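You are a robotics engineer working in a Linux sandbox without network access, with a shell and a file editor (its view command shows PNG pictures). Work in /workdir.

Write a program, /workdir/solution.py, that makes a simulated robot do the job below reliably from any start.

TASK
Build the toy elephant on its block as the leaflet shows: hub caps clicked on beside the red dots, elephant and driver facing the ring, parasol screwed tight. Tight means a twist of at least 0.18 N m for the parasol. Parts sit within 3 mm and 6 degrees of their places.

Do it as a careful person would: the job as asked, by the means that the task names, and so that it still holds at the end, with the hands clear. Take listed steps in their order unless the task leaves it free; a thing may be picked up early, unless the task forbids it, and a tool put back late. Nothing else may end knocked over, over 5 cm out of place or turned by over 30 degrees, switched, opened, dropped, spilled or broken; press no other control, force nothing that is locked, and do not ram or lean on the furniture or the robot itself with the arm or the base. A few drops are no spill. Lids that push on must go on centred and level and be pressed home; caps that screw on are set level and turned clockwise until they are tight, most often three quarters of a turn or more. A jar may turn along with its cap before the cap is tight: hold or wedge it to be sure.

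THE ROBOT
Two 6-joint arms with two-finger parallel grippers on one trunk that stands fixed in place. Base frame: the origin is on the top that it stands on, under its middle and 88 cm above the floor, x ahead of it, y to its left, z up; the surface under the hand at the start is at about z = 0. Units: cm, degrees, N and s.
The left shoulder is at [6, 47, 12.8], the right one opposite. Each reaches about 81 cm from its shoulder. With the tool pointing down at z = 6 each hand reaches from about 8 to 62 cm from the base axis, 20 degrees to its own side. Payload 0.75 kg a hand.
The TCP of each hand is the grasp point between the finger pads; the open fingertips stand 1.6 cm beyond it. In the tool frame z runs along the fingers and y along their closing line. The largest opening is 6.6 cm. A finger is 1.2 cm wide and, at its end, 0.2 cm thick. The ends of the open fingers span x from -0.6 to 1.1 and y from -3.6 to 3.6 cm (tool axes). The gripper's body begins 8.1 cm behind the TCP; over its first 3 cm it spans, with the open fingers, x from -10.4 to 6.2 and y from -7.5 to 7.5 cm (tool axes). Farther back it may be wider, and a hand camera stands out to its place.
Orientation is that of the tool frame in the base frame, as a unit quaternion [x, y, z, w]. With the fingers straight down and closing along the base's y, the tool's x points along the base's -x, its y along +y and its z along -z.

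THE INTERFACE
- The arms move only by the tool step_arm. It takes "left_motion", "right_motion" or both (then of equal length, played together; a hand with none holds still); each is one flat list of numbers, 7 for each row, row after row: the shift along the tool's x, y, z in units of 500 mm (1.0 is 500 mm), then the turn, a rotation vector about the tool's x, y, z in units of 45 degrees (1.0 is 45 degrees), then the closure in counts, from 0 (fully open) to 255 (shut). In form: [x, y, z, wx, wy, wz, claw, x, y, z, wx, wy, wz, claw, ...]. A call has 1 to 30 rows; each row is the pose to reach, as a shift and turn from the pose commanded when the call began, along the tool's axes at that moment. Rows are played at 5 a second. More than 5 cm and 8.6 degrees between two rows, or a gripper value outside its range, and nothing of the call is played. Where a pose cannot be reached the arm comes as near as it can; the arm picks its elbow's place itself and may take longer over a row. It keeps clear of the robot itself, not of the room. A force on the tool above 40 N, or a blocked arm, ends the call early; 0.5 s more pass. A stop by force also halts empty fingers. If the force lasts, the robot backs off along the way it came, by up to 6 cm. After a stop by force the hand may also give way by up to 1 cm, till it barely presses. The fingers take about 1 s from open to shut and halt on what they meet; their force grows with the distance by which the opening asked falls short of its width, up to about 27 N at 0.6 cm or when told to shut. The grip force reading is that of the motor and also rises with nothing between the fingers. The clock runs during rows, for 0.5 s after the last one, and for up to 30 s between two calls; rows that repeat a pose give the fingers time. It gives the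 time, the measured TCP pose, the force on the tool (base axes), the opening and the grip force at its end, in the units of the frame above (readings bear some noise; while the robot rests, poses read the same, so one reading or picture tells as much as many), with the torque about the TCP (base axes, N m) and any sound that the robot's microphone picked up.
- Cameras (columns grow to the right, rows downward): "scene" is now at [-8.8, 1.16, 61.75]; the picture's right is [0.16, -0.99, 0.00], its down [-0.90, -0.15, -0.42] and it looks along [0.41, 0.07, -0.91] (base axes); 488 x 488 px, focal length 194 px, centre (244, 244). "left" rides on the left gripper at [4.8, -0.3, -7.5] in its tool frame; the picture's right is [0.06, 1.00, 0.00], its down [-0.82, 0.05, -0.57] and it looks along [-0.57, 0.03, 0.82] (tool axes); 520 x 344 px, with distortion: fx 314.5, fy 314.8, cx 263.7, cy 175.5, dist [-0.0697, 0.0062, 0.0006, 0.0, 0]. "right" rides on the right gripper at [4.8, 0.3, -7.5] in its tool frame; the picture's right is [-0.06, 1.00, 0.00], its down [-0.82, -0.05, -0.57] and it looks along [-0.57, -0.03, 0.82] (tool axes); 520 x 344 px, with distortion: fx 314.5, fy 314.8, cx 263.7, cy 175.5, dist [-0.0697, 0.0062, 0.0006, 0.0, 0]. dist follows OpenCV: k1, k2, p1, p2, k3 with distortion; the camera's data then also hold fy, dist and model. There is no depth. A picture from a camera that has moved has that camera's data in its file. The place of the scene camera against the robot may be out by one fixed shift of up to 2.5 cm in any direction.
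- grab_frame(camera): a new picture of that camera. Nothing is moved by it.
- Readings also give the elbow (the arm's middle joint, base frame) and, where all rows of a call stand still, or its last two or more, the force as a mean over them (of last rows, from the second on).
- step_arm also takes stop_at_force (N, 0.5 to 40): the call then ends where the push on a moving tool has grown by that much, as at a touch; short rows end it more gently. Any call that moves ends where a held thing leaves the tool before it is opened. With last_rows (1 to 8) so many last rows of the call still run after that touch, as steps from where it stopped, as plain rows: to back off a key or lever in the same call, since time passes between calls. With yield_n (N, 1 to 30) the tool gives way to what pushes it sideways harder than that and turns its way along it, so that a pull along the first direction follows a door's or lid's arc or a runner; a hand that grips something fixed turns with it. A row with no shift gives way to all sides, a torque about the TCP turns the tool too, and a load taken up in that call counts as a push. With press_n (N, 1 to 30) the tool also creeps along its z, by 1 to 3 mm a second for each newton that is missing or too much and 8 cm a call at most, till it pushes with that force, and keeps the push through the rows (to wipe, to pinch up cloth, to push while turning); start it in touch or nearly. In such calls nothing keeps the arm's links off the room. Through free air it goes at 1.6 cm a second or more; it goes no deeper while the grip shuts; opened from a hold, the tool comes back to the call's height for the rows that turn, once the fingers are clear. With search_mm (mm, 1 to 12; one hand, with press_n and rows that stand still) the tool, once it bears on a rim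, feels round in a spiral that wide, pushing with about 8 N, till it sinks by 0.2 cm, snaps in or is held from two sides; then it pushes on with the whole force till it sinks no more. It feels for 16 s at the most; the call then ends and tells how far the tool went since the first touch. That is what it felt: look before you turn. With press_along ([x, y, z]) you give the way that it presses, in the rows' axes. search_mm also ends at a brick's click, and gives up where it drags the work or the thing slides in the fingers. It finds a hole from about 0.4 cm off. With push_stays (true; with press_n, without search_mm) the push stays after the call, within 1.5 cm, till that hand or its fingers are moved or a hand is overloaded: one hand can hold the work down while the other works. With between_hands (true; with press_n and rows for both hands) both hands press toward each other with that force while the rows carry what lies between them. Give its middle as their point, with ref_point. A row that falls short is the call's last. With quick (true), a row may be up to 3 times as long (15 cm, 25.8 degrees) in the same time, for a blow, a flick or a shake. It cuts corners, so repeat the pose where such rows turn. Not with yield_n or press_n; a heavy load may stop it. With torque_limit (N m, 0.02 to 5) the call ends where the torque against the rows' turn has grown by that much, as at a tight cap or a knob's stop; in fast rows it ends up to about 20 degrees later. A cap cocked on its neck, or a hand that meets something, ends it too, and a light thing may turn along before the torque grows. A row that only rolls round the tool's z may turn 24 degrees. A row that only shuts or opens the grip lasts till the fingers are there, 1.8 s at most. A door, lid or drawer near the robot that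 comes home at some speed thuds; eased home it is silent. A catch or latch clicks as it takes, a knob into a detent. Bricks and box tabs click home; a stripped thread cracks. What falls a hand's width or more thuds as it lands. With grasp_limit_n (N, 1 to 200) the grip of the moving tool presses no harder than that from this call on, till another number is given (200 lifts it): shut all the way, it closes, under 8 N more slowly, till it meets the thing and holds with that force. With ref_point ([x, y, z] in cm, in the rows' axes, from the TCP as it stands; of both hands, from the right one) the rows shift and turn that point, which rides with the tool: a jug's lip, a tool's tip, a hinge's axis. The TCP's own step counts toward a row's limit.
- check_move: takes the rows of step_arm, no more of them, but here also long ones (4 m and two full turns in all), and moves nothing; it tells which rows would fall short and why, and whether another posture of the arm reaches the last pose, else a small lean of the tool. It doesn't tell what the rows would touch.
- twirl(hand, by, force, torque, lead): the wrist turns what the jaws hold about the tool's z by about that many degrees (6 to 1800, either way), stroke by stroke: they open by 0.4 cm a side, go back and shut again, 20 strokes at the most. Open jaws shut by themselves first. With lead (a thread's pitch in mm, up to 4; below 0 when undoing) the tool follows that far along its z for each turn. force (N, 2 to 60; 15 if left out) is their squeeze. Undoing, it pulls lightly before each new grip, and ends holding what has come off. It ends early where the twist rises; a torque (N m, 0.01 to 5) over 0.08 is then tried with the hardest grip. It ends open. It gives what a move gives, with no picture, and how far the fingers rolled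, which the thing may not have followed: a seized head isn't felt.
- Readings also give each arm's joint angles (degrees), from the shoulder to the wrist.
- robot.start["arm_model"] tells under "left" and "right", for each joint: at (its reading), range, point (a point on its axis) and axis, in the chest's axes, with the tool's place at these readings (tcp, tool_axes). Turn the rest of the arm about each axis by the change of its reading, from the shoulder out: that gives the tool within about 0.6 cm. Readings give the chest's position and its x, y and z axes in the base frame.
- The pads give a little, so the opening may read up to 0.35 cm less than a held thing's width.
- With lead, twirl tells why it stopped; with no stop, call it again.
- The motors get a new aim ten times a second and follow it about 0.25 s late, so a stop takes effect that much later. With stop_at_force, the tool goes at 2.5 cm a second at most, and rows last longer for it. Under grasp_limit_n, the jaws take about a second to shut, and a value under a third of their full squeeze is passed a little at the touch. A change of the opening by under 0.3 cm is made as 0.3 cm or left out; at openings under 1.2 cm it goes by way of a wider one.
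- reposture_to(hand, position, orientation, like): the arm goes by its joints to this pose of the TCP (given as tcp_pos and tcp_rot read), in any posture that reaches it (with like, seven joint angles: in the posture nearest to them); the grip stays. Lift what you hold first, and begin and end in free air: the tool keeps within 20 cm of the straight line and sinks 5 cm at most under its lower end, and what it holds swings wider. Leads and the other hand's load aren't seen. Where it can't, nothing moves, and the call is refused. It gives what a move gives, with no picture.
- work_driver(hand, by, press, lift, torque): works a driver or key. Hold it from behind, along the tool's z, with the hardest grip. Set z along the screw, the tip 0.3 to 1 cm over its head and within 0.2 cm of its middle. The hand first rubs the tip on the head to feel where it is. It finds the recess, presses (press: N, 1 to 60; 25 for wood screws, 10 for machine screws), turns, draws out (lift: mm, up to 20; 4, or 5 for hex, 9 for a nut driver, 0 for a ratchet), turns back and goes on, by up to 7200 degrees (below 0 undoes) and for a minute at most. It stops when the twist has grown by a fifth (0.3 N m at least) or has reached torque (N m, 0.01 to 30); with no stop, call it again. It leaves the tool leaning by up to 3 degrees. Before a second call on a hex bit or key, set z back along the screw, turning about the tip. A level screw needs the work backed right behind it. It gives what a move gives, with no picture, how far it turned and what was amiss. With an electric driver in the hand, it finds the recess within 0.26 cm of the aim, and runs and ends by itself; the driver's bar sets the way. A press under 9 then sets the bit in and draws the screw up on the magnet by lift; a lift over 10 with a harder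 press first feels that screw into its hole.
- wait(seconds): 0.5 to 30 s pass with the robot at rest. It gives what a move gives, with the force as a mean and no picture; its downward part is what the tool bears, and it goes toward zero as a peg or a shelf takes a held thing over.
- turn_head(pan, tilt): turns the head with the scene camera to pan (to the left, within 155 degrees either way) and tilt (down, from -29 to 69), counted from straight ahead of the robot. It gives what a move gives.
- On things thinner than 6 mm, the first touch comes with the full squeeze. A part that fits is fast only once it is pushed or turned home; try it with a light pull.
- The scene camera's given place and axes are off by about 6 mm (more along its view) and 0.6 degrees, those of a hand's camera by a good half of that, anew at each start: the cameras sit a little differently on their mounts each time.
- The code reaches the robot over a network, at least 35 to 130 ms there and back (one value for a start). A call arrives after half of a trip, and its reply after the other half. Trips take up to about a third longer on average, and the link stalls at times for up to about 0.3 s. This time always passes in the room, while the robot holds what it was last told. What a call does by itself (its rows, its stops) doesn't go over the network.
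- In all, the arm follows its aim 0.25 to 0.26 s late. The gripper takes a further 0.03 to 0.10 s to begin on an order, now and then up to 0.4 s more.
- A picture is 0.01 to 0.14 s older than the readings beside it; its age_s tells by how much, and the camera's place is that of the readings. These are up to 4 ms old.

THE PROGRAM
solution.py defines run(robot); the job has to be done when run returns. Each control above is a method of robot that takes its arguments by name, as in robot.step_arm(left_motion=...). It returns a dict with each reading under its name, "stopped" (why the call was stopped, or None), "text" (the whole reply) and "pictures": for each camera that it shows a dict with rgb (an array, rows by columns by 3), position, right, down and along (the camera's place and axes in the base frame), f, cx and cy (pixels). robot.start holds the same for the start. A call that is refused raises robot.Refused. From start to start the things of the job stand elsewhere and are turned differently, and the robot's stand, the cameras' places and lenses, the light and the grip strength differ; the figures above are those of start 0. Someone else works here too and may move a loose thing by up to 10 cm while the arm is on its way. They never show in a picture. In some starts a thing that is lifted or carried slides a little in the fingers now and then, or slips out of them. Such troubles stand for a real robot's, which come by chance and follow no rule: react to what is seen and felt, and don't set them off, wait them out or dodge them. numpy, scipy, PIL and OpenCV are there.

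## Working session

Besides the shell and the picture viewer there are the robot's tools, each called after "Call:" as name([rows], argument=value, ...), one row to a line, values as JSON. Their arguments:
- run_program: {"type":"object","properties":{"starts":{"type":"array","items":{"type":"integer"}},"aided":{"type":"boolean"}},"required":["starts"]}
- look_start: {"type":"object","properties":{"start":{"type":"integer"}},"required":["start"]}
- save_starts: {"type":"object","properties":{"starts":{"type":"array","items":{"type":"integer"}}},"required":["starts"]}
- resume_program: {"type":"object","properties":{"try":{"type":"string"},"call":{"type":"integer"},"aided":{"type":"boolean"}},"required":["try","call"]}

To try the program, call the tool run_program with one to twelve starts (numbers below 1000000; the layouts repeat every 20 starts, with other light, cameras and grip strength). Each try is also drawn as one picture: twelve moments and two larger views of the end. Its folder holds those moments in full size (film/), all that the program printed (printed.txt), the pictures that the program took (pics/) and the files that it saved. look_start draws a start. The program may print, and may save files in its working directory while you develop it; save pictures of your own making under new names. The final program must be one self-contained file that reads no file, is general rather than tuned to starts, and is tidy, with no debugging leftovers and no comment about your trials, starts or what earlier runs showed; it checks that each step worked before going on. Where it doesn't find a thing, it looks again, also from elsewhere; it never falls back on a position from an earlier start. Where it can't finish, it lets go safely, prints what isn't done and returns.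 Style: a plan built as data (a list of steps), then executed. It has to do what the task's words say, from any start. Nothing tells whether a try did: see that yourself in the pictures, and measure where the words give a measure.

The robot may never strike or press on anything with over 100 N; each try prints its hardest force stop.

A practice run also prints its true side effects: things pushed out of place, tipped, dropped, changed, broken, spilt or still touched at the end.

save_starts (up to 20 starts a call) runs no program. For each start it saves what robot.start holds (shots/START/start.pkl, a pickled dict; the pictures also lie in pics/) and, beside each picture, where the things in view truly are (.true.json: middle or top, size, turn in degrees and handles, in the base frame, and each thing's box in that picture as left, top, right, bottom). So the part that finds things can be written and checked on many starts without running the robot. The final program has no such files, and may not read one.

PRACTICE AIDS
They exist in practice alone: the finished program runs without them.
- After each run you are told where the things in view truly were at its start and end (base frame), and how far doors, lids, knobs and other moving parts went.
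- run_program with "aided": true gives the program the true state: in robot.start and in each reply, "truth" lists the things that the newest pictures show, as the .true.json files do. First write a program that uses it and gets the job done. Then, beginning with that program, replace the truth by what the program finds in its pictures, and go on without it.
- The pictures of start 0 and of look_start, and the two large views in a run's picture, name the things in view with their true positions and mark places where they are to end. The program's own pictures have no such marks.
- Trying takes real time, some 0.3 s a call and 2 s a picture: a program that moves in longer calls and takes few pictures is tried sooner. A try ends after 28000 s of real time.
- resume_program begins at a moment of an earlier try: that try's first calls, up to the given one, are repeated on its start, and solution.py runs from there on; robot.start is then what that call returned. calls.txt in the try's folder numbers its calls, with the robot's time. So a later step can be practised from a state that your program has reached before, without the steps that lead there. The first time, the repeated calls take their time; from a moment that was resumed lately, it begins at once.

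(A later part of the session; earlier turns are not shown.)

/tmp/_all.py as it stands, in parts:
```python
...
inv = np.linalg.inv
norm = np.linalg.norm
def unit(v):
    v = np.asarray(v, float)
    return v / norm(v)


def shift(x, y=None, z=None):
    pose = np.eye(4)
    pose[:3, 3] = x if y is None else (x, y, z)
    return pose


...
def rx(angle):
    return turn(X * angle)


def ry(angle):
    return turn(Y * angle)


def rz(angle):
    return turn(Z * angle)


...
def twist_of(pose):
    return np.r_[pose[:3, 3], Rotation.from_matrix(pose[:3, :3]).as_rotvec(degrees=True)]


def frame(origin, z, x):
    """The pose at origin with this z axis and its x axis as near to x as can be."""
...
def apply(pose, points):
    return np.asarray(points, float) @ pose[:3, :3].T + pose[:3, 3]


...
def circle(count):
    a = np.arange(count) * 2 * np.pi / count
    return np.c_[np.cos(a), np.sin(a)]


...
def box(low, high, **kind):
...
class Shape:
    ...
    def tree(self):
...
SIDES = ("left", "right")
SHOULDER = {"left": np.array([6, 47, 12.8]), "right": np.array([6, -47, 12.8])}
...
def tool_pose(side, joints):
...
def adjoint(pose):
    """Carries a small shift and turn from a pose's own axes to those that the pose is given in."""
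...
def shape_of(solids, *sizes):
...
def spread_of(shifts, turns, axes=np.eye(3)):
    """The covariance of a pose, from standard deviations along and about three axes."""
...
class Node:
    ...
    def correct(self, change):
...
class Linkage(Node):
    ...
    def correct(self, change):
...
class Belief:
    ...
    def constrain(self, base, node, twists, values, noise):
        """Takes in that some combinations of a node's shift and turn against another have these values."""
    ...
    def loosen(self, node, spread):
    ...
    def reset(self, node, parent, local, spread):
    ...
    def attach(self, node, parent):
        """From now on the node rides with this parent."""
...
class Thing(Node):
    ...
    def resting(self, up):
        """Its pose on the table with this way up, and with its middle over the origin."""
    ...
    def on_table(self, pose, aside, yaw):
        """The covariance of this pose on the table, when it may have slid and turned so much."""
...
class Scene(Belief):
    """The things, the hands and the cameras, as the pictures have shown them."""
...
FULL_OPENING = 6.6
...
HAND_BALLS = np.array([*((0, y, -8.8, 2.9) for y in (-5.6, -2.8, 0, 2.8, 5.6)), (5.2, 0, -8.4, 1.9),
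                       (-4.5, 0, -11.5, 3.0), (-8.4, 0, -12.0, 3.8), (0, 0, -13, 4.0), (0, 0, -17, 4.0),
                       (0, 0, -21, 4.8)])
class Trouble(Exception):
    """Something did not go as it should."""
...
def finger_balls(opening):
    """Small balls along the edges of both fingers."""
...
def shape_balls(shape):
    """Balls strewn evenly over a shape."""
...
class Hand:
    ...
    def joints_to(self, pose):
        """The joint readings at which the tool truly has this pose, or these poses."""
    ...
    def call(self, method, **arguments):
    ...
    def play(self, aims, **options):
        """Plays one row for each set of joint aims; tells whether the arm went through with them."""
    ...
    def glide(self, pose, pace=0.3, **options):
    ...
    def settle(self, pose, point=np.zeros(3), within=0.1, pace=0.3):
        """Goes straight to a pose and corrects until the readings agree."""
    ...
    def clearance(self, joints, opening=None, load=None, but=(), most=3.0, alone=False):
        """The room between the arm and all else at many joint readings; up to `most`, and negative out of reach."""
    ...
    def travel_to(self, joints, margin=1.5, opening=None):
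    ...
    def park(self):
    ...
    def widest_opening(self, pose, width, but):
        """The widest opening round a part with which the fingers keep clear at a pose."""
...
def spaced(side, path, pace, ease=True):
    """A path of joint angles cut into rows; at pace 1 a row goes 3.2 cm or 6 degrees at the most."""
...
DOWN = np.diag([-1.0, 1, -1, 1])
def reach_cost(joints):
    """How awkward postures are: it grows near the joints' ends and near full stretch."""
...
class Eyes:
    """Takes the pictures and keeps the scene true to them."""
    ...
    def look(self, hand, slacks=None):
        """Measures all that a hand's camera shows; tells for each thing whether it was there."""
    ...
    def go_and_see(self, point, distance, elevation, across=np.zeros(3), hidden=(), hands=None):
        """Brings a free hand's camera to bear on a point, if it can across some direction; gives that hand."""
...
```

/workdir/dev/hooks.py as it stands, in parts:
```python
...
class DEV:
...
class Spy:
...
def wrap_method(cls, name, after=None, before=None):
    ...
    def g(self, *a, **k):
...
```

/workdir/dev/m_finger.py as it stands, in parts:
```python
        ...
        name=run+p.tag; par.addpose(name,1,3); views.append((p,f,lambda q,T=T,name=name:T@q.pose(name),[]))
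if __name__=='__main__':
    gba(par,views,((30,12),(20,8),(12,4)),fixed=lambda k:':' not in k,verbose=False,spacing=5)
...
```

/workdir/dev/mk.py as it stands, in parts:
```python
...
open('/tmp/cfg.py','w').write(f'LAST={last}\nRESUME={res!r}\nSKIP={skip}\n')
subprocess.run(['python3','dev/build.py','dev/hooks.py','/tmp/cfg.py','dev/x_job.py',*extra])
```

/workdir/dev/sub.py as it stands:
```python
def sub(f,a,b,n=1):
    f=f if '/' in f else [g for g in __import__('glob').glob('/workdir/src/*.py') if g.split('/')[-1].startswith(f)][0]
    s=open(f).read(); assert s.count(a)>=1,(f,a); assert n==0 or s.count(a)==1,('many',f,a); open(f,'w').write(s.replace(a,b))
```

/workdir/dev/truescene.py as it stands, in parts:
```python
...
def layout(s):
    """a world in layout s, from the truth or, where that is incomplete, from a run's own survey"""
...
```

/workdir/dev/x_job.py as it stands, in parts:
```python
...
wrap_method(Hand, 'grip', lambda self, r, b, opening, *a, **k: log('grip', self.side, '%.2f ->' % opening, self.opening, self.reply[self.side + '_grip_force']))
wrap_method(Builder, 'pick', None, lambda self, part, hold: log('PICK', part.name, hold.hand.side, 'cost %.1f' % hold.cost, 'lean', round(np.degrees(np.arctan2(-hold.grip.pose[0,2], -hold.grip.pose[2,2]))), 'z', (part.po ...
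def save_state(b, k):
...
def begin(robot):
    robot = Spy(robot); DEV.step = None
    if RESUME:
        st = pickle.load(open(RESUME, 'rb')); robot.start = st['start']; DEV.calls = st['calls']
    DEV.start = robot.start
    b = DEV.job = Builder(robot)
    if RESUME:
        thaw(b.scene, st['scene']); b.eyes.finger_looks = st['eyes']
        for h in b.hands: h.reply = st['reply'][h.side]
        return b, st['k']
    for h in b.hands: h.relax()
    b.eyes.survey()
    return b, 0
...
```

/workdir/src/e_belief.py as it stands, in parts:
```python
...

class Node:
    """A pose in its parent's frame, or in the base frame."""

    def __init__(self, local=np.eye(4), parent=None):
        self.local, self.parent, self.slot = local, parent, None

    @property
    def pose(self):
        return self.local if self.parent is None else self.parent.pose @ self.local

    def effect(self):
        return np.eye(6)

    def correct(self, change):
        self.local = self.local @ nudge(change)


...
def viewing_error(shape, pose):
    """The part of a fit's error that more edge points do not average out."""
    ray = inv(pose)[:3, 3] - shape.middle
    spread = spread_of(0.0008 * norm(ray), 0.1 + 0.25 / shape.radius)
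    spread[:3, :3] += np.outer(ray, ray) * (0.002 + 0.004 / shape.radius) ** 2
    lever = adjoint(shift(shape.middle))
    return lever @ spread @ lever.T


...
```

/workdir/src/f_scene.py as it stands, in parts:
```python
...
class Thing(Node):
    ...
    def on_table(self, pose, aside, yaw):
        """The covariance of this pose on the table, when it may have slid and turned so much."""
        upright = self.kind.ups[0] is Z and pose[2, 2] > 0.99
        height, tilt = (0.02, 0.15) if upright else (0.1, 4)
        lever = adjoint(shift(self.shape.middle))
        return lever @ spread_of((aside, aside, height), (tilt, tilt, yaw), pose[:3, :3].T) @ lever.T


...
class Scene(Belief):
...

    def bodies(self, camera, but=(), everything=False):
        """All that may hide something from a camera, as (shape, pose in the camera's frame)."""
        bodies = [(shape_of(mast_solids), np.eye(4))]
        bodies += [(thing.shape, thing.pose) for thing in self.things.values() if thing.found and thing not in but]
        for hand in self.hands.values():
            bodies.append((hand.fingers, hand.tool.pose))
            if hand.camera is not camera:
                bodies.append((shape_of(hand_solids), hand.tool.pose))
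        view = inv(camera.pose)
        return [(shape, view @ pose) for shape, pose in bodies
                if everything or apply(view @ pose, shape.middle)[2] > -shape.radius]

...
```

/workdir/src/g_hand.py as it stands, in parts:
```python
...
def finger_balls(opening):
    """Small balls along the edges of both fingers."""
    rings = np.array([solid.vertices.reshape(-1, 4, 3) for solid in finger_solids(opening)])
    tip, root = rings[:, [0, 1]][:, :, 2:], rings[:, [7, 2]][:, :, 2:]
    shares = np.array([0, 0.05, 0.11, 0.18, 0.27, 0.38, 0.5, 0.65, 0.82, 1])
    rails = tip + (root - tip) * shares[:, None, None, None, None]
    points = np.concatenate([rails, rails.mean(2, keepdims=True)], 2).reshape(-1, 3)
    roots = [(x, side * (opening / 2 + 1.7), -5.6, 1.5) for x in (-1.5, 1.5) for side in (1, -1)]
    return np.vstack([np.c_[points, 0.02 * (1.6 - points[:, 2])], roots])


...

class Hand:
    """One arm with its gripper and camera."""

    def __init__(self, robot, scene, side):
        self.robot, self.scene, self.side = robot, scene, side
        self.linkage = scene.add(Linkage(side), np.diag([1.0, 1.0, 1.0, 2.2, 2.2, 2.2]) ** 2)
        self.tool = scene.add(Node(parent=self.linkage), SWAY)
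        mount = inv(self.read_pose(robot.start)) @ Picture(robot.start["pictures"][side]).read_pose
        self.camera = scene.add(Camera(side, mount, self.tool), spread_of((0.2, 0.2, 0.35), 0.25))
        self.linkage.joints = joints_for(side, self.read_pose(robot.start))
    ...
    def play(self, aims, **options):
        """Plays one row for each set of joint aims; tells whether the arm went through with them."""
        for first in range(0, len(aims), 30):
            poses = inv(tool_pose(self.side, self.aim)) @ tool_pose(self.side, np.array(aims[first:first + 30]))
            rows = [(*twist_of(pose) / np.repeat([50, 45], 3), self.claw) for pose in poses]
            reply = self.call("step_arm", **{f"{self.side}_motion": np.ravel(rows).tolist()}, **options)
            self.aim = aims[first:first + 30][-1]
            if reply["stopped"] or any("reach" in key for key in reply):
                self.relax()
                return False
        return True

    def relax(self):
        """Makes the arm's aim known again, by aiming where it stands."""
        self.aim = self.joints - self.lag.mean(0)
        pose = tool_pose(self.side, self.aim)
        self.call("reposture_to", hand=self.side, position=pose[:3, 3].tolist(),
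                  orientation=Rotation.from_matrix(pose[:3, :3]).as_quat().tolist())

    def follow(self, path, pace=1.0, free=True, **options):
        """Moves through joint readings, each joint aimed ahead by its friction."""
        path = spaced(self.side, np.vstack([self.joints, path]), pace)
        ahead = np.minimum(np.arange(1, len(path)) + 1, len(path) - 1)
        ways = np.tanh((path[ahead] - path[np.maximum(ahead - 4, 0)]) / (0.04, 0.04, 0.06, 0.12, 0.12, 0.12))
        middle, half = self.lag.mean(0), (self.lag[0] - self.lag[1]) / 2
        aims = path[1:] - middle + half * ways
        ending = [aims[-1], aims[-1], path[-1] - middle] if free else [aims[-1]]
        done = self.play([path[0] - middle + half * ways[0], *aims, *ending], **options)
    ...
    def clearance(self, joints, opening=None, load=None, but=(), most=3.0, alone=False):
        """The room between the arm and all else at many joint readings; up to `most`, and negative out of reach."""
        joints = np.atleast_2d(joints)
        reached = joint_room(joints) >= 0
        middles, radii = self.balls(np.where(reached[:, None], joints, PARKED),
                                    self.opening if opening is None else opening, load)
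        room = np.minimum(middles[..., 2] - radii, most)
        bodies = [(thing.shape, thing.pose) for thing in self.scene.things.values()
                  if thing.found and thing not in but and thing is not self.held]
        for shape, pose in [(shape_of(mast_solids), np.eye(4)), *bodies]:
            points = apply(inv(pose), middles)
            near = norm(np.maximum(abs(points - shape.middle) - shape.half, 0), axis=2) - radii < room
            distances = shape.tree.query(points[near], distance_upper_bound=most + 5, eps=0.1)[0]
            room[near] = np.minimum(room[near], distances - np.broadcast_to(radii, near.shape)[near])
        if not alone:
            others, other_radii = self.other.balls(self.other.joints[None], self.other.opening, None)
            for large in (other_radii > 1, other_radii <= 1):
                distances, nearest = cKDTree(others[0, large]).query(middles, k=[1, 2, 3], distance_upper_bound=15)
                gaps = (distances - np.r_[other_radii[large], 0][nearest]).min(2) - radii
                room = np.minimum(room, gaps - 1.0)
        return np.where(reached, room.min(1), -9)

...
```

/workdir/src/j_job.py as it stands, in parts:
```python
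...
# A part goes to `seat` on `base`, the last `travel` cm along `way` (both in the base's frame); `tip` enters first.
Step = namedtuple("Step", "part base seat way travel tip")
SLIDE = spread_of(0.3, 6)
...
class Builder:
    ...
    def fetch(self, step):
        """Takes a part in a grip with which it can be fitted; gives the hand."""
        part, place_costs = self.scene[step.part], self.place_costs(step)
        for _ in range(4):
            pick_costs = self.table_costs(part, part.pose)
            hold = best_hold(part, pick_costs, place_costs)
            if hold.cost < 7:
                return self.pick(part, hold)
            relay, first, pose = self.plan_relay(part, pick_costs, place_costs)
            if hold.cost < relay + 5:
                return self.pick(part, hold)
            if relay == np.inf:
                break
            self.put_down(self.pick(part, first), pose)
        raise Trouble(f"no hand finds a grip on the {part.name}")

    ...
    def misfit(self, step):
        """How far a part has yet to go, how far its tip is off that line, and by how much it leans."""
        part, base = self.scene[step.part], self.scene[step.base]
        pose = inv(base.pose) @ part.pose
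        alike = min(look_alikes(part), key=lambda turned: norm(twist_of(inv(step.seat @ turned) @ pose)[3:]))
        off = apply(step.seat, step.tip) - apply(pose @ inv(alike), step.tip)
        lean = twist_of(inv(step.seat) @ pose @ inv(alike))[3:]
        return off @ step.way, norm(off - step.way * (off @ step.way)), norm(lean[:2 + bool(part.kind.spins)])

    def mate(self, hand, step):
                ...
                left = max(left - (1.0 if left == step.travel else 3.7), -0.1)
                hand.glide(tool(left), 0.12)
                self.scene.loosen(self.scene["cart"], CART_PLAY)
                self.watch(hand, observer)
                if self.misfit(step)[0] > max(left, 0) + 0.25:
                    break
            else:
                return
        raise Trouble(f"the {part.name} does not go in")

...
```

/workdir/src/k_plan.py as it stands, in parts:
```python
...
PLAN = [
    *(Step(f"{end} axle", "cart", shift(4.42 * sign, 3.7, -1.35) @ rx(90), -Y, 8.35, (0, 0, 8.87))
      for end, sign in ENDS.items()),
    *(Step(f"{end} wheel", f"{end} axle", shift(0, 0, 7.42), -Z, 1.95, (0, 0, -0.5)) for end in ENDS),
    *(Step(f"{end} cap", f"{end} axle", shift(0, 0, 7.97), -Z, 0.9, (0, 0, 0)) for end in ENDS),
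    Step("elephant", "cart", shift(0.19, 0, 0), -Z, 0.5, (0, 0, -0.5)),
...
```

View /tmp/a.png

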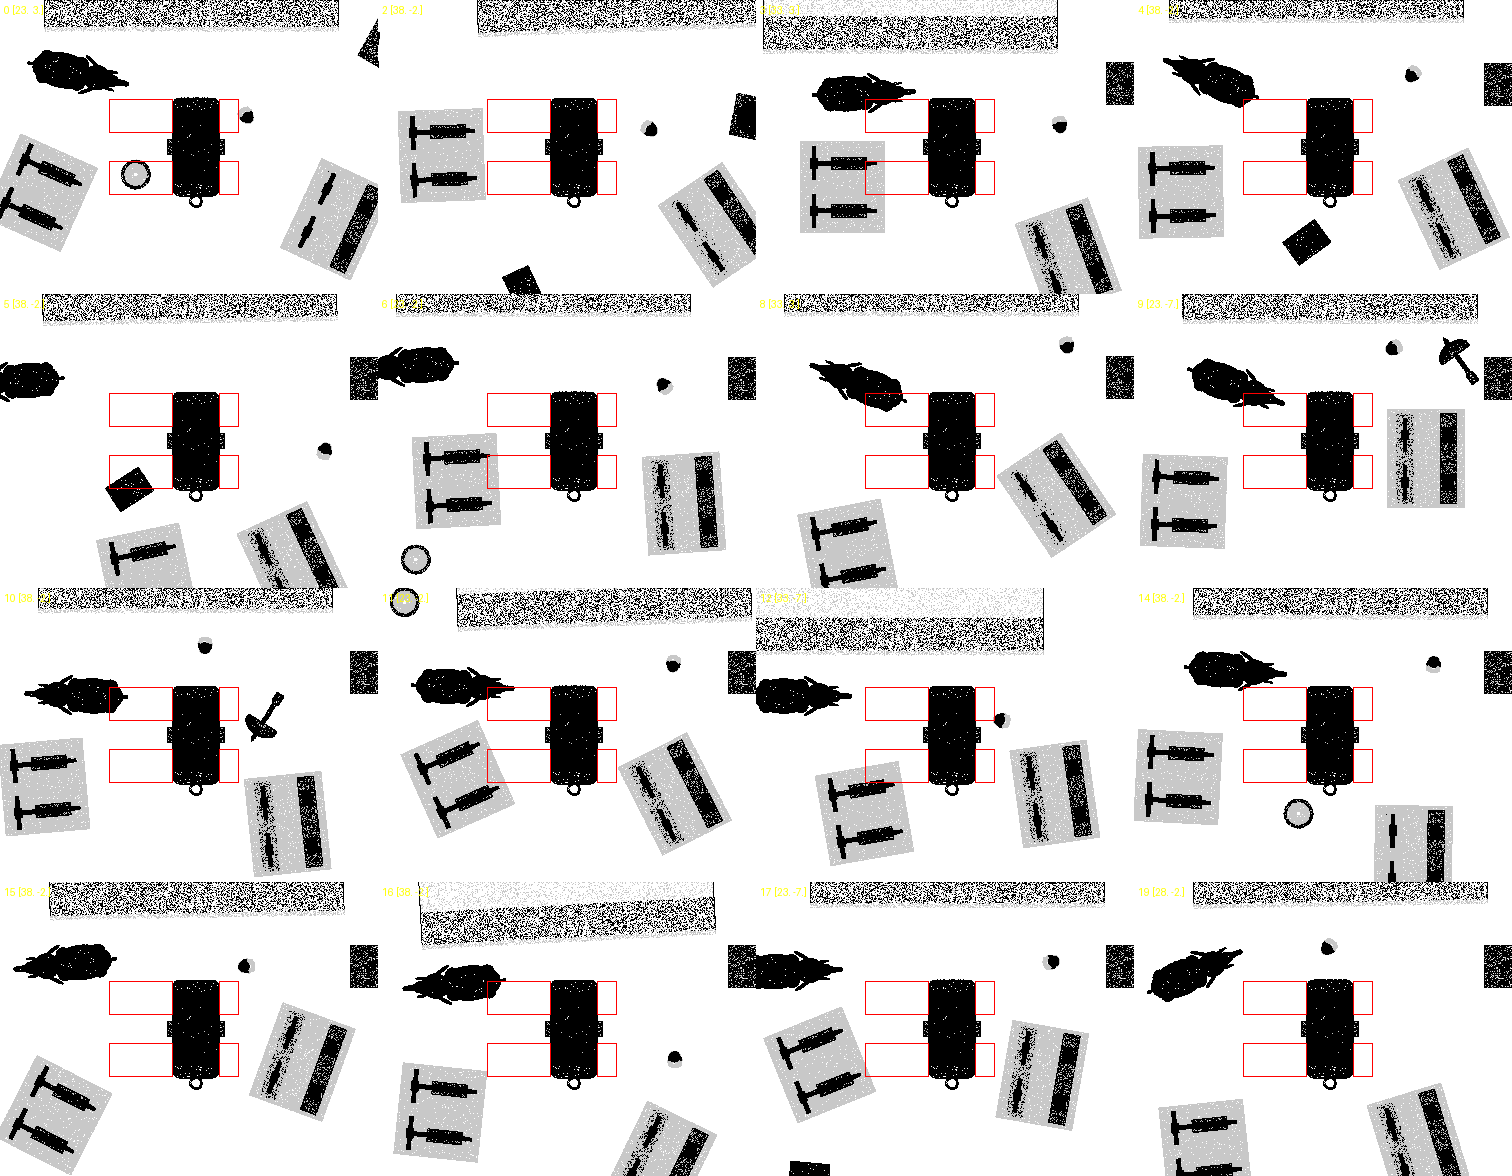

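```bash
cd /workdir && python3 - <<'EOF'
exec(open('/workdir/dev/sub.py').read())
# --- hand
sub('g_','''    shares = np.array([0, 0.05, 0.11, 0.18, 0.27, 0.38, 0.5, 0.65, 0.82, 1])
''','''    shares = np.linspace(0, 1, 14) * np.linspace(0.5, 1, 14)
''')
sub('g_','np.c_[points, 0.02 * (1.6 - points[:, 2])]','np.c_[points, 0.03 * (1.6 - points[:, 2])]')
sub('g_','''class Hand:
''','''def room_among(bodies, middles, radii, most):
    """The room between each ball and the nearest of these (shape, pose) pairs, up to `most`."""
    radii = np.broadcast_to(radii, middles.shape[:-1])
    room = np.full(radii.shape, float(most))
    low, high = middles.reshape(-1, 3).min(0), middles.reshape(-1, 3).max(0)
    for shape, pose in bodies:
        middle = apply(pose, shape.middle)
        if norm(middle - np.clip(middle, low, high)) < shape.radius + most + 5:
            points = apply(inv(pose), middles)
            near = norm(np.maximum(abs(points - shape.middle) - shape.half, 0), axis=-1) - radii < room
            distances = shape.tree.query(points[near], distance_upper_bound=most + 5, eps=0.1)[0]
            room[near] = np.minimum(room[near], distances - radii[near])
    return room


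class Hand:
''')
sub('g_','''        room = np.minimum(middles[..., 2] - radii, most)
        bodies = [(thing.shape, thing.pose) for thing in self.scene.things.values()
                  if thing.found and thing not in but and thing is not self.held]
        for shape, pose in [(shape_of(mast_solids), np.eye(4)), *bodies]:
            points = apply(inv(pose), middles)
            near = norm(np.maximum(abs(points - shape.middle) - shape.half, 0), axis=2) - radii < room
            distances = shape.tree.query(points[near], distance_upper_bound=most + 5, eps=0.1)[0]
            room[near] = np.minimum(room[near], distances - np.broadcast_to(radii, near.shape)[near])
''','''        bodies = self.scene.obstacles([*but, self.held])
        room = np.minimum(middles[..., 2] - radii, room_among(bodies, middles, radii, most))
''')
sub('f_','''    def bodies(self, camera, but=(), everything=False):
        """All that may hide something from a camera, as (shape, pose in the camera's frame)."""
        bodies = [(shape_of(mast_solids), np.eye(4))]
        bodies += [(thing.shape, thing.pose) for thing in self.things.values() if thing.found and thing not in but]
''','''    def obstacles(self, but=()):
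        """The robot's mast and the things that are found, as (shape, pose)."""
        things = [thing for thing in self.things.values() if thing.found and thing not in but]
        return [(shape_of(mast_solids), np.eye(4)), *((thing.shape, thing.pose) for thing in things)]

    def bodies(self, camera, but=(), everything=False):
        """All that may hide something from a camera, as (shape, pose in the camera's frame)."""
        bodies = self.obstacles(but)
''')
sub('g_','''            if reply["stopped"] or any("reach" in key for key in reply):
                self.relax()
                return False
        return True

    def relax(self):
        """Makes the arm's aim known again, by aiming where it stands."""
        self.aim = self.joints - self.lag.mean(0)
        pose = tool_pose(self.side, self.aim)
        self.call("reposture_to", hand=self.side, position=pose[:3, 3].tolist(),
                  orientation=Rotation.from_matrix(pose[:3, :3]).as_quat().tolist())
''','''            if reply["stopped"] or any("reach" in key for key in reply):
                self.take_aim()
                return False
        return True

    def take_aim(self):
        """Makes the arm's aim known again, by aiming where it stands."""
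        self.aim = self.joints - self.lag.mean(0)
        pose = tool_pose(self.side, self.aim)
        try:
            self.call("reposture_to", hand=self.side, position=pose[:3, 3].tolist(),
                      orientation=Rotation.from_matrix(pose[:3, :3]).as_quat().tolist())
        except self.robot.Refused:
            self.aim = self.joints

    def relax(self):
        """Stops pushing."""
        aim = self.joints - self.lag.mean(0)
        self.play(spaced(self.side, np.array([self.aim, aim]), 0.3)[1:])
''')
sub('dev/x_job.py','for h in b.hands: h.relax()','for h in b.hands: h.take_aim()')
EOF
cat > src/i_grips.py <<'EOF'
# ---------------------------------------------------------------- ways to hold a part

# The fingers close on `middle` along the thing's y axis, turned about z by `facing`. They touch it with one
# of the `pads` (x and z in the tool's frame), the first being best. The tool points along the thing's -z axis
# and then leans about the closing line, at best by `lean`.
Pinch = namedtuple("Pinch", "middle facing width pads lean leans")
RIM_PADS, PADS = [(-0.05, 1.1), (0.3, 1.35)], [(0.3, 0.9), (0.3, 1.35)]
PINCHES = {
    "axle": [Pinch((0, 0, 0), 0, 4.76, RIM_PADS, -120, (-170, -80))],
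    "wheel": [Pinch((0, 0, 0), 0, 4.76, RIM_PADS, 60, (10, 90))],
    "cap": [Pinch((0, 0, 0.7), 0, 1.6, [(0.3, 1.2)], 60, (10, 90))],
    "elephant": [Pinch((-0.3, 0, 5.5), facing, 4.92, [(0.3, 0.7)], 0, (-60, 60)) for facing in (0, 180)],
    "saddle": [Pinch((0, 0, -1.6), 0, 5.6, PADS, -10, (-130, 130))],
    "seat": [Pinch((0, 0, 1.86), 0, 4.16, PADS, -10, (-140, 140))],
    "driver": [Pinch((0, 0, 0.75), facing, 1.75, [(0.3, 1.3)], 0, (-110, 110)) for facing in (0, 180)],
    "parasol": [Pinch((0, 0, 5.2), 0, 4.8, PADS, -10, (-120, 120))],
    "rest": [Pinch((1.2, y, 2.5), facing, 1.78, PADS[:1], 0, (-30, 30)) for y in (-3.4, 3.4) for facing in (0, 180)],
    "rack": [Pinch((-3.2, 0, 1.5), facing, 2.36, PADS[1:], 0, (-30, 30)) for facing in (90, 270)],
    "holder": [Pinch((0, 0, 1.3), 0, 6.0, PADS, 0, (-50, 50))],
}
Grip = namedtuple("Grip", "pose middle width cost")
Hold = namedtuple("Hold", "cost hand grip turned")
STAND_OFF = 4.0


@lru_cache
def grips_of(thing):
    """The ways to hold a thing, each with the tool's pose in the thing's frame."""
    grips = [Grip(shift(pinch.middle) @ rz(pinch.facing) @ ry(lean) @ DOWN @ shift(-x, 0, -z),
                  np.array(pinch.middle, float), pinch.width, abs(lean - pinch.lean) / 25 + 1.5 * rank)
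             for pinch in PINCHES[thing.name.split()[-1]] for rank, (x, z) in enumerate(pinch.pads)
             for lean in range(pinch.leans[0], pinch.leans[1] + 1, 10)]
    balls = np.vstack([HAND_BALLS, finger_balls(grips[0].width + 0.6)])
    return [grip for grip in grips if (thing.shape.tree.query(apply(grip.pose, balls[:, :3]))[0] > balls[:, 3]).all()]


@lru_cache
def look_alikes(thing):
    """The turns that leave a thing looking the same."""
    turns = [rz(angle) for angle in np.arange(0, 360, 360 / (thing.kind.spins or 36))]
    return np.array(turns + [rx(180) @ turned for turned in turns if thing.name.endswith("wheel")])


def passage(tools, way):
    """The poses that a tool passes at a thing: there, backed off from it, and along the thing's way out."""
    shares = np.linspace(0, 1, int(norm(way) / 2.5) + 2)[1:]
    return np.array([tools, tools @ shift(0, 0, -STAND_OFF), *(shift(way * share) @ tools for share in shares)])


def hold_costs(hand, tools, width, way, but):
    """How awkward these tool poses are on a thing of this width that comes or goes by some shift."""
    joints = hand.joints_to(passage(tools, way))
    costs = np.where(abs(joints - joints[0]).max((0, -1)) < 50, reach_cost(joints).max(0), np.inf)
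    room = np.ones(costs.shape)
    for stage in joints:
        left = (costs < np.inf) & (room > 0.12)
        if left.any():
            rooms = hand.clearance(stage[left], min(width + 0.8, FULL_OPENING), but=but, most=1.0, alone=True)
            room[left] = np.minimum(room[left], rooms)
    return np.where(room > 0.12, costs + 4 * (1 - room) ** 3, np.inf)


def grip_costs(hand, thing, pose, way, but=()):
    """The cost of each grip on a thing at some pose, for each of the thing's look-alike turns."""
    grips = grips_of(thing)
    tools = pose @ look_alikes(thing) @ np.array([grip.pose for grip in grips])[:, None]
    return hold_costs(hand, tools, grips[0].width, way, [thing, *but])


def best_hold(thing, pick_costs, place_costs=None):
    """The best hand and grip, given each hand's costs where the thing lies and where it is to go."""
    grips, holds = grips_of(thing), []
    for hand, costs in pick_costs.items():
        totals = costs.min(1) + [grip.cost for grip in grips] + (place_costs[hand].min(1) if place_costs else 0)
        best = totals.argmin()
        holds.append(Hold(totals[best], hand, grips[best], look_alikes(thing)[costs[best].argmin()]))
    return min(holds, key=lambda hold: hold.cost)


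EOF
cat > src/j_handling.py <<'EOF'
# ---------------------------------------------------------------- taking things up and putting them down

SLIDE = spread_of(0.3, 6)
CREEP = spread_of(0.015, 0.15)
FIXTURES = ("rest", "rack", "holder")
LIFT = 4 * Z


def lane_solids():
    """The space beside the cart through which the axles, wheels and caps come."""
    return [box((-8.5, -11, -4), (8.5, 16, 0))]


class Handler:
    """Moves things about on the table."""

    def __init__(self, robot):
        self.scene = Scene()
        self.hands = [Hand(robot, self.scene, side) for side in SIDES]
        self.eyes = Eyes(robot, self.scene)

    def costs_at(self, thing, pose, way=LIFT, but=()):
        return {hand: grip_costs(hand, thing, pose, way, but) for hand in self.hands}

    def see(self, hand, thing):
        """Makes sure by a look that a thing still lies where it did."""
        if self.eyes.look(hand, {thing: spread_of(0.4, 5)}).get(thing) is False:
            raise Trouble(f"the {thing.name} is not where it was")

    def watch(self, hand, observer=None):
        """Measures the held thing and all round it."""
        thing = hand.held
        if abs(hand.opening - hand.width) > 0.5:
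            raise Trouble(f"the {thing.name} has left the fingers")
        pads = apply(inv(thing.local), (0.3, 0, 1))
        self.scene.loosen(thing, spread_about(pads, CREEP))
        for viewer in filter(None, (hand, observer)):
            self.eyes.look(viewer, {thing: spread_about(pads, SLIDE)})

    def grasp(self, thing, hold):
        """Closes the fingers on a thing."""
        scene, hand, grip = self.scene, hold.hand, hold.grip

        def tool(back=0.0):
            return thing.pose @ hold.turned @ grip.pose @ shift(0, 0, -back)

        hand.other.park()
        hand.travel_to(hand.joints_to(tool(STAND_OFF)), opening=FULL_OPENING)
        self.see(hand, thing)
        hand.settle(tool(2.2), within=0.3)
        self.see(hand, thing)
        hand.grip(hand.widest_opening(tool(), grip.width, [thing]))
        hand.settle(tool(), within=0.2, pace=0.2)
        self.see(hand, thing)
        hand.settle(tool(), within=0.13, pace=0.2)
        hand.grip(0)
        if abs(hand.opening - grip.width) > 0.45:
            raise Trouble(f"the fingers missed the {thing.name}")
        scene.attach(thing, hand.tool)
        hand.held, hand.width = thing, hand.opening
        middle, across = apply(hold.turned, grip.middle), thing.local[1, :3]
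        scene.loosen(thing, spread_about(middle, spread_of(0.1, 2.5)))
        scene.constrain(hand.tool, thing, np.r_[across, np.radians(np.cross(middle, across))],
                        -apply(thing.local, middle)[1], 0.05)
        return hand

    def pick(self, thing, hold):
        hand = self.grasp(thing, hold)
        hand.glide(shift(LIFT) @ hand.tool.pose, 0.25)
        self.watch(hand)
        return hand

    def let_go(self, hand, base=None):
        """Opens the fingers and backs off; from then on the thing rides on this base."""
        hand.relax()
        opening = hand.widest_opening(hand.tool.pose, hand.opening, [])
        self.scene.attach(hand.held, base)
        hand.held = None
        hand.grip(opening)
        hand.glide(hand.tool.pose @ shift(0, 0, -STAND_OFF), 0.25)

    def best_turn(self, hand, pose, way):
        """Of the held thing's look-alike turns, the one with which it best comes to a pose."""
        thing = hand.held
        costs = hold_costs(hand, pose @ look_alikes(thing) @ inv(thing.local), hand.opening, way, [])
        if costs.min() == np.inf:
            raise Trouble(f"the {hand.side} hand cannot bring the {thing.name} there in this grip")
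        return look_alikes(thing)[costs.argmin()]

    def put_down(self, hand, pose):
        thing = hand.held
        pose = pose @ self.best_turn(hand, pose, LIFT)
        hand.travel_to(hand.joints_to(shift(0, 0, 3) @ pose @ inv(thing.local)))
        self.watch(hand)
        hand.settle(shift(0, 0, 0.6) @ pose @ inv(thing.local), within=0.2)
        hand.glide(shift(0, 0, -0.15) @ pose @ inv(thing.local), 0.1, free=False)
        self.let_go(hand)
        pose = shift(0, 0, -apply(thing.pose, thing.shape.vertices)[:, 2].min()) @ thing.pose
        self.scene.reset(thing, None, pose, thing.on_table(pose, 0.5, 6) + spread_of(0.05, 2))
        self.see(hand, thing)

    def free_poses(self, thing, up):
        """Poses for a thing on the table, out of the way and with room round them, the most promising first."""
        spins = thing.kind.spins if abs(up[2]) == 1 else 1
        yaws = np.arange(0, 360 / spins, 30) if spins else [0]
        places = np.array(list(product(np.arange(6, 50, 3.0), np.arange(-39, 40, 3.0), [0])))
        bodies = self.scene.obstacles(self.scene.family(thing)) + [(shape_of(lane_solids), self.scene["cart"].pose)]
        field = room_among(bodies, places + 2 * Z, 0, 20)
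        field[abs(apply(inv(self.scene["cart"].pose), places)[:, :2] - (0, 2.5) < (8.5, 13.5)).all(1)
              & (apply(inv(self.scene["cart"].pose), places)[:, :2] - (0, 2.5) > (-8.5, -13.5)).all(1)] = 0
        field[apply(inv(self.scene["leaflet"].pose), places)[:, 0] > -10] = 0
        reaches = np.array([norm(places - shoulder * (1, 1, 0), axis=1) for shoulder in SHOULDER.values()])
        worth = np.minimum(field - thing.shape.radius, 5) - 0.4 * np.maximum(reaches - 50, 0).max(0) \
            - 0.5 * np.maximum(28 - reaches, 0).max(0)
        taken, balls = [], shape_balls(thing.shape)
        for k in np.argsort(-worth):
            if field[k] > 3 and all(norm(places[k] - place) > 6 for place in taken):
                taken.append(places[k])
                poses = [shift(places[k]) @ rz(yaw) @ thing.resting(up) for yaw in yaws]
                yield [pose for pose in poses if room_among(bodies, apply(pose, balls[:, :3]), 0, 3).min() > 1.8]

    def plan_relay(self, thing, pick_costs, place_costs):
        """Where to put a thing down so that it can be taken anew: the cost, the first hold, and the pose."""
        best = (np.inf, None, None)
        for rank, up in enumerate(thing.kind.ups):
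            for count, poses in enumerate(islice(self.free_poses(thing, up), 14)):
                for pose in poses:
                    costs = self.costs_at(thing, pose)
                    first = best_hold(thing, pick_costs, costs)
                    option = (first.cost + best_hold(thing, costs, place_costs).cost + 2 * rank, first, pose)
                    best = min(best, option, key=lambda option: option[0])
                if best[0] < 2 + count + 2 * rank:
                    return best
        return best

    def slide_aside(self, fixture, middles, radii):
        """Slides a fixture just clear of these balls."""
        family = self.scene.family(fixture)
        others = self.scene.obstacles(family)
        own = np.vstack([apply(member.pose, shape_balls(member.shape)[:, :3]) for member in family])
        for length, way in product((1.5, 2.2, 2.9, 3.6, 4.2), np.c_[circle(16), np.zeros(16)]):
            move = shift(length * way)
            if room_among([(member.shape, move @ member.pose) for member in family], middles, radii, 1).min() > 0.7 \
                    and room_among(others, apply(move, own), 0, 1).min() > 0.7:
                hold = best_hold(fixture, self.costs_at(fixture, fixture.pose, length * way, family))
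                if hold.cost < np.inf:
                    hand = self.grasp(fixture, hold)
                    hand.glide(move @ hand.tool.pose, 0.15, free=False)
                    self.let_go(hand)
                    self.scene.loosen(fixture, spread_of((0.2, 0.2, 0.1), (1, 1, 2)))
                    return self.see(hand, fixture)
        raise Trouble(f"the {fixture.name} cannot be slid out of the way")


EOF
git rm -q --cached src/j_job.py 2>/dev/null; rm -f src/j_job.py; mv src/k_plan.py src/l_plan.py
cat > src/k_builder.py <<'EOF'
# ---------------------------------------------------------------- fitting the parts

# A part goes to `seat` on `base`, the last `travel` cm along `way` (both in the base's frame); `tip` enters first.
Step = namedtuple("Step", "part base seat way travel tip")
CART_PLAY = spread_of((0.06, 0.06, 0.01), (0.1, 0.1, 0.7))
HOVER = 1.2


class Builder(Handler):
    """Carries out the steps of a plan."""

    def __init__(self, robot, plan):
        super().__init__(robot)
        self.steps = {step.part: step for step in plan}

    def base_pose(self, step):
        """Where a step's base is, or will be once it is fitted itself."""
        base, below = self.scene[step.base], self.steps.get(step.base)
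        if below is None or base.parent is self.scene[below.base]:
            return base.pose
        return self.base_pose(below) @ below.seat

    def way_out(self, step):
        return self.base_pose(step)[:3, :3] @ step.way * -(step.travel + HOVER)

    def place_costs(self, step, but=()):
        return self.costs_at(self.scene[step.part], self.base_pose(step) @ step.seat, self.way_out(step), but)

    def clear_way(self, step):
        """Moves aside whatever lies where a part and the hand that brings it have to pass."""
        scene, part = self.scene, self.scene[step.part]
        loose = [thing for thing in scene.things.values() if thing.found and thing.parent is None
                 and thing.name not in ("leaflet", "block") and thing is not part]
        hold = best_hold(part, self.place_costs(step, [member for thing in loose for member in scene.family(thing)]))
        other = best_hold(part, self.place_costs(step))
        hold = other if other.cost < hold.cost + 2 else hold
        if hold.cost == np.inf:
            raise Trouble(f"no hand can bring the {part.name} to its place")
        seat = self.base_pose(step) @ step.seat @ hold.turned
        tools = np.array([shift(self.way_out(step) * share) @ seat @ hold.grip.pose for share in np.linspace(0, 1, 16)])
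        middles, radii = hold.hand.balls(hold.hand.joints_to(tools), hold.grip.width + 0.8, (part, inv(hold.grip.pose)))
        for thing in loose:
            bodies = [(member.shape, member.pose) for member in scene.family(thing) if member is not part]
            if room_among(bodies, middles, radii, 1).min() < 0.25:
                if thing.name in FIXTURES:
                    self.slide_aside(thing, middles, radii)
                else:
                    self.relay(thing, self.place_costs(self.steps[thing.name]))

    def relay(self, part, place_costs, unless=np.inf):
        """Puts a part down where it can be taken in a good grip, unless that costs too much."""
        cost, hold, pose = self.plan_relay(part, self.costs_at(part, part.pose), place_costs)
        if cost == unless == np.inf:
            raise Trouble(f"no hand finds a way to move the {part.name}")
        if cost < unless:
            self.put_down(self.pick(part, hold), pose)

    def fetch(self, step):
        """Takes a part in a grip with which it can be fitted; gives the hand."""
        part, place_costs = self.scene[step.part], self.place_costs(step)
        hold = best_hold(part, self.costs_at(part, part.pose), place_costs)
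        if hold.cost > best_hold(part, place_costs).cost + 6:
            self.relay(part, place_costs, unless=hold.cost - 5)
            hold = best_hold(part, self.costs_at(part, part.pose), place_costs)
        if hold.cost == np.inf:
            raise Trouble(f"no hand finds a grip on the {part.name}")
        return self.pick(part, hold)

    def misfit(self, step):
        """How far a part has yet to go, how far its tip is off that line, and by how much it leans."""
        part, base = self.scene[step.part], self.scene[step.base]
        pose = inv(step.seat) @ inv(base.pose) @ part.pose
        pose = max((pose @ turned for turned in look_alikes(part)), key=lambda pose: np.trace(pose))
        off, way = step.tip - apply(pose, step.tip), step.way @ step.seat[:3, :3]
        return off @ way, norm(off - way * (off @ way)), norm(twist_of(pose)[3:5 + bool(part.kind.spins)])

    def mate(self, hand, step):
        part, base = hand.held, self.scene[step.base]
        turned = self.best_turn(hand, base.pose @ step.seat, self.way_out(step))

        def tool(left):
            return base.pose @ shift(-step.way * left) @ step.seat @ turned @ inv(part.local)

        def tip():
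            return apply(part.local @ inv(turned), step.tip)

        hand.travel_to(hand.joints_to(shift(0, 0, 1.5) @ tool(step.travel + HOVER)), 1.2)
        self.watch(hand)
        hand.settle(tool(step.travel + 0.8), tip(), 0.2)
        self.watch(hand)
        observer = None
        if step.travel < 2:
            entry = apply(base.pose @ shift(-step.way * step.travel) @ step.seat, step.tip)
            observer = self.eyes.go_and_see(entry, 19, 35, unit(entry - hand.camera.pose[:3, 3]), [part, base])
            self.watch(hand, observer)
        stages = [max(step.travel - depth, -0.15) for depth in np.arange(0.6, step.travel + 4.3, 4.2)]
        for _ in range(5):
            hand.settle(tool(step.travel + 0.3), tip(), 0.08, 0.15)
            self.watch(hand, observer)
            for left in stages:
                hand.glide(tool(left), 0.12, free=False)
                self.scene.loosen(self.scene["cart"], CART_PLAY)
                self.watch(hand, observer)
                if self.misfit(step)[0] > step.travel - 0.25:
                    break
            else:
                return
        raise Trouble(f"the {part.name} does not go in")

    def fit(self, step):
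        self.clear_way(step)
        hand = self.fetch(step)
        self.mate(hand, step)
        self.let_go(hand, self.scene[step.base])
        part = self.scene[step.part]
        self.scene.loosen(part, spread_of(0.08, 1))
        self.eyes.look(hand, {part: SLIDE})


EOF
python3 - <<'EOF'
exec(open('/workdir/dev/sub.py').read())
sub('e_','''class Node:
''','''def spread_about(point, spread):
    """The covariance of a pose that strays so much about one of its points."""
    lever = adjoint(shift(point))
    return lever @ spread @ lever.T


class Node:
''')
sub('e_','''    lever = adjoint(shift(shape.middle))
    return lever @ spread @ lever.T
''','''    return spread_about(shape.middle, spread)
''')
sub('f_','''        lever = adjoint(shift(self.shape.middle))
        return lever @ spread_of((aside, aside, height), (tilt, tilt, yaw), pose[:3, :3].T) @ lever.T
''','''        return spread_about(self.shape.middle, spread_of((aside, aside, height), (tilt, tilt, yaw), pose[:3, :3].T))
''')
sub('j_','''        field[abs(apply(inv(self.scene["cart"].pose), places)[:, :2] - (0, 2.5) < (8.5, 13.5)).all(1)
              & (apply(inv(self.scene["cart"].pose), places)[:, :2] - (0, 2.5) > (-8.5, -13.5)).all(1)] = 0
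''','')
sub('j_','''    return [box((-8.5, -11, -4), (8.5, 16, 0))]''','''    return [box((-8.5, -11, -3.6), (8.5, 16, 0))]''')
sub('dev/x_job.py','b = DEV.job = Builder(robot)','b = DEV.job = Builder(robot, PLAN)')
sub('dev/x_job.py',"wrap_method(Builder, 'pick',","wrap_method(Handler, 'grasp',")
EOF
cat > dev/dry.py <<'EOF'
"""dry.py layouts: the whole plan with a perfect robot and perfect knowledge; reports costs, relays and the least clearance"""
exec(open('/workdir/dev/truescene.py').read())
class Refused(Exception): pass
OUT=[]
def fake_play(self,aims,**o):
    self.aim=np.array(aims[-1]); STAT['rows']+=len(aims); STAT['calls']+=1
    return True
def fake_follow(self,path,pace=1.0,free=True,**o):
    p=spaced(self.side,np.vstack([self.joints,path]),pace); STAT['rows']+=len(p)+3; STAT['calls']+=1+len(p)//27
    fine=spaced(self.side,np.vstack([self.joints,path]),0.15,False)
    but=self.scene.family(self.held) if self.held else []
    r=self.clearance(fine,but=but,alone=True).min(); r2=self.clearance(fine,but=list(self.scene.things.values())).min()
    if min(r,r2)<0.1 and (self.held or r<0.03 or r2<0.1): OUT.append(f'<{self.side[0]} tight {r:.2f} {r2:.2f} {sys._getframe(1).f_code.co_name}/{sys._getframe(2).f_code.co_name}>')
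    self.linkage.joints=np.array(path[-1]); self.linkage.correct(0); self.aim=self.joints
    return True
def fake_grip(self,opening,limit=200):
    self.opening=round(opening,2) if opening>0 else STAT['width']; STAT['calls']+=1; STAT['rows']+=6
Hand.play,Hand.follow,Hand.grip=fake_play,fake_follow,fake_grip
Hand.take_aim=lambda s:None
def fake_look(self,hand,slacks=None,**k):
    STAT['looks']+=1
    return {t:True for t in self.scene.things.values()}
Eyes.look=fake_look
_g=Handler.grasp
def grasp(self,thing,hold):
    STAT['width']=hold.grip.width; g=hold.grip.pose
    OUT.append(f"{thing.name.replace('front ','f').replace('rear ','r')[:5]}:{hold.hand.side[0]}{hold.cost:.0f}/{np.degrees(np.arctan2(-g[0,2],-g[2,2])):.0f}")
    return _g(self,thing,hold)
Handler.grasp=grasp
def dry(s,plan=PLAN):
    global STAT
    STAT=dict(rows=0,calls=0,looks=0); OUT.clear(); w=layout(s)
    if not w: return
    b=Builder.__new__(Builder); b.scene,b.hands,b.eyes=w[0],list(w[1:3]),w[3]; b.steps={st.part:st for st in PLAN}; t0=time.time()
    try:
        for st in plan: b.fit(st)
    except Trouble as e: OUT.append(f'FAIL {st.part}: {e}')
    print(s,'%.0fs'%(time.time()-t0),' '.join(OUT),STAT['calls'],STAT['looks'],flush=True)
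    return b
if __name__=='__main__':
    for s in map(int,sys.argv[1].split(',')): dry(s)
EOF
(python3 dev/dry.py 0,2,3,4,5,6,8,9 > /tmp/o1 2>&1 &  python3 dev/dry.py 10,11,12,14,15,16,17,19 > /tmp/o2 2>&1; wait); cat /tmp/o1 /tmp/o2 | cut -c1-420
```

```text
0 0s FAIL front axle: no hand can bring the front axle to its place 0 0
2 13s faxle:l1/-120 raxle:l0/-120 fwhee:r0/60 <r tight 0.67 -0.67 glide/let_go> rwhee:r1/60 <l tight 3.00 -0.67 travel_to/park> fcap:r1/60 rcap:r0/60 eleph:l1/-20 saddl:r1/-30 seat:l2/40 drive:r1/-0 paras:r0/-20 182 155
3 14s rest:l0/-0 faxle:l5/-100 <l tight 0.08 3.00 glide/mate> eleph:l0/10 raxle:l0/-120 fwhee:r0/60 rwhee:r1/70 fcap:r0/60 rcap:r0/60 eleph:l1/10 saddl:l0/-10 seat:l1/-40 drive:r2/-10 paras:r2/-50 206 165
4 14s faxle:l3/-100 <l tight 0.08 3.00 glide/mate> eleph:l1/-30 raxle:l0/-120 fwhee:r0/60 <r tight 0.67 -0.67 glide/let_go> rwhee:r1/60 <l tight 3.00 -0.67 travel_to/park> fcap:r0/60 rcap:r0/60 eleph:r1/-20 saddl:r3/-20 seat:l0/-20 drive:r1/-0 paras:r2/-50 197 161
5 14s rest:l1/-0 saddl:l0/-10 faxle:l5/-100 <l tight -0.01 1.25 glide/settle> <l tight 0.08 3.00 glide/mate> raxle:l1/-110 fwhee:r0/60 <r tight 0.67 -0.67 glide/let_go> rwhee:r1/60 <l tight 3.00 -0.67 travel_to/park> fcap:r0/60 rcap:r0/60 eleph:l1/-20 saddl:r1/10 seat:l0/-20 drive:r1/-0 paras:r2/-70 203 165
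6 0s FAIL front axle: no hand can bring the front axle to its place 0 0
8 14s faxle:l7/-100 <l tight 0.08 3.00 glide/mate> eleph:l1/10 raxle:l1/-100 fwhee:r0/60 rwhee:r0/60 fcap:r0/60 rcap:r0/60 eleph:l1/10 saddl:l2/-20 seat:l0/-10 drive:r3/-10 paras:r4/-100 196 161
9 1s FAIL front axle: the rest cannot be slid out of the way 0 0
10 30s faxle:l3/-100 <l tight 0.08 3.00 glide/mate> eleph:l1/-10 raxle:l0/-120 fwhee:r0/60 <r tight 0.67 -0.67 glide/let_go> paras:r2/-60 <l tight 3.00 -0.67 travel_to/park> rwhee:r1/60 fcap:r0/60 rcap:r0/60 eleph:r1/-20 saddl:l1/-20 seat:l0/-20 FAIL driver: no hand finds a way to move the driver 176 137
11 0s FAIL front axle: no hand can bring the front axle to its place 0 0
12 1s FAIL front axle: the rest cannot be slid out of the way 0 0
14 14s faxle:l3/-110 <l tight 0.09 3.00 glide/mate> eleph:r3/-60 raxle:l0/-120 fwhee:r0/60 <r tight 0.67 -0.67 glide/let_go> rwhee:r1/60 <l tight 3.00 -0.67 travel_to/park> fcap:r0/60 rcap:r1/70 eleph:l1/-20 saddl:l1/-30 seat:l0/-20 drive:r1/-0 paras:r2/-60 195 161
15 13s faxle:l3/-110 <l tight 0.09 3.00 glide/mate> raxle:l2/-120 fwhee:r0/60 <r tight 0.67 -0.67 glide/let_go> rwhee:r2/70 <l tight 3.00 -0.67 travel_to/park> <r tight 0.09 2.04 glide/mate> fcap:r0/60 rcap:r0/60 eleph:l1/-20 saddl:l2/30 seat:l0/-20 drive:r1/-0 paras:r2/-50 190 155
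16 14s faxle:l3/-100 <l tight 0.08 3.00 glide/mate> eleph:l1/-20 raxle:l0/-120 fwhee:r0/70 rwhee:r2/70 fcap:r2/70 rcap:r2/70 eleph:l1/-20 saddl:l1/-20 seat:l0/-20 drive:r1/-0 paras:r2/-60 196 161
17 1s FAIL front axle: the rest cannot be slid out of the way 0 0
19 0s FAIL front axle: the rest cannot be slid out of the way 0 0
```

```bash
cd /workdir && cat > /tmp/t.py <<'EOF'
import sys; sys.argv=['','']; __name__='x'
exec(open('/workdir/dev/dry.py').read())
for s in (0,4):
  sc,L,R,eyes=layout(s); st=PLAN[0]; part=sc[st.part]; pose=sc['cart'].pose@st.seat
  for g in grips_of(part)[:10]:
    tools=pose@look_alikes(part)@g.pose
    k=np.argmax(-tools[:,2,2]); j=L.joints_to(tools[k]); 
    print(round(np.degrees(np.arctan2(-g.pose[0,2],-g.pose[2,2]))),j,reach_cost(j).round(1),[ (t.name,L.clearance(j,5.56,but=[u for u in sc.things.values() if u is not t],alone=True,most=1).round(2)[0]) for t in (sc['cart'],sc['block'])], grip_costs(L,part,pose,9.5*Y)[grips_of(part).index(g) if 0 else [h is g for h in grips_of(part)].index(True)].min().round(1), grip_costs(L,part,part.pose,LIFT)[[h is g for h in grips_of(part)].index(True)].min().round(1))
EOF
python3 /tmp/t.py
```

```text
-170 [ -58.2    24.96  145.6  -146.94   72.02  174.78] inf [('cart', np.float64(-1.14)), ('block', np.float64(-1.14))] inf inf
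-160 [ -59.4    16.48  144.92 -143.96   54.41  168.49] 3.8 [('cart', np.float64(0.59)), ('block', np.float64(0.01))] inf inf
-150 [ -61.19   10.07  142.07 -136.33   37.18  158.12] 1.9 [('cart', np.float64(0.58)), ('block', np.float64(0.01))] inf inf
-140 [ -63.34    6.32  137.36 -116.43   22.57  136.18] 1.2 [('cart', np.float64(0.51)), ('block', np.float64(-0.0))] inf 5.7
-130 [-65.61   5.21 131.23 -68.66  16.56  86.98] 1.2 [('cart', np.float64(0.44)), ('block', np.float64(-0.02))] inf 6.4
-120 [-67.83   6.36 124.04 -27.7   23.95  45.07] 0.1 [('cart', np.float64(0.33)), ('block', np.float64(0.01))] inf inf
-110 [-69.87   9.31 116.06 -11.47  36.3   28.29] 0.0 [('cart', np.float64(0.19)), ('block', np.float64(0.0))] inf 4.6
-100 [-71.69  13.65 107.5   -4.12  49.42  20.73] 0.1 [('cart', np.float64(0.01)), ('block', np.float64(0.01))] inf 3.9
-90 [-73.26  19.05  98.45  -0.    62.5   16.74] 0.6 [('cart', np.float64(-0.0)), ('block', np.float64(0.01))] inf 3.3
-80 [-74.58  25.29  88.98   2.73  75.39  14.5 ] 1.4 [('cart', np.float64(0.09)), ('block', np.float64(0.02))] inf 2.4
-170 [ -42.04   34.72  116.04 -123.85   61.73  155.67] 0.0 [('cart', np.float64(-1.14)), ('block', np.float64(-1.14))] inf inf
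-160 [ -43.11   29.56  115.24 -115.53   49.48  146.39] 0.0 [('cart', np.float64(0.59)), ('block', np.float64(0.01))] inf inf
-150 [ -44.8    25.82  112.58 -101.44   38.83  131.29] 0.0 [('cart', np.float64(0.58)), ('block', np.float64(0.01))] inf 2.1
-140 [-46.94  23.78 108.18 -78.79  32.22 107.8 ] 0.0 [('cart', np.float64(0.51)), ('block', np.float64(-0.0))] inf 1.9
-130 [-49.37  23.54 102.22 -51.19  32.49  79.68] 0.0 [('cart', np.float64(0.44)), ('block', np.float64(-0.02))] inf 1.9
-120 [-51.91  25.05  94.83 -29.07  39.41  57.41] 0.0 [('cart', np.float64(0.33)), ('block', np.float64(0.01))] 3.5 1.4
-110 [-54.43  28.22  86.09 -15.01  50.19  43.65] 0.0 [('cart', np.float64(0.19)), ('block', np.float64(0.0))] 1.8 0.7
-100 [-56.81  32.95  75.93  -6.13  62.87  35.6 ] 0.0 [('cart', np.float64(0.01)), ('block', np.float64(0.01))] 1.8 0.2
-90 [-58.98  39.28  64.    -0.    76.72  31.02] 0.0 [('cart', np.float64(-0.0)), ('block', np.float64(0.01))] 2.1 0.0
-80 [-60.91  47.65  49.17   4.85  91.94  28.88] 0.0 [('cart', np.float64(0.09)), ('block', np.float64(0.02))] 2.6 0.0
```

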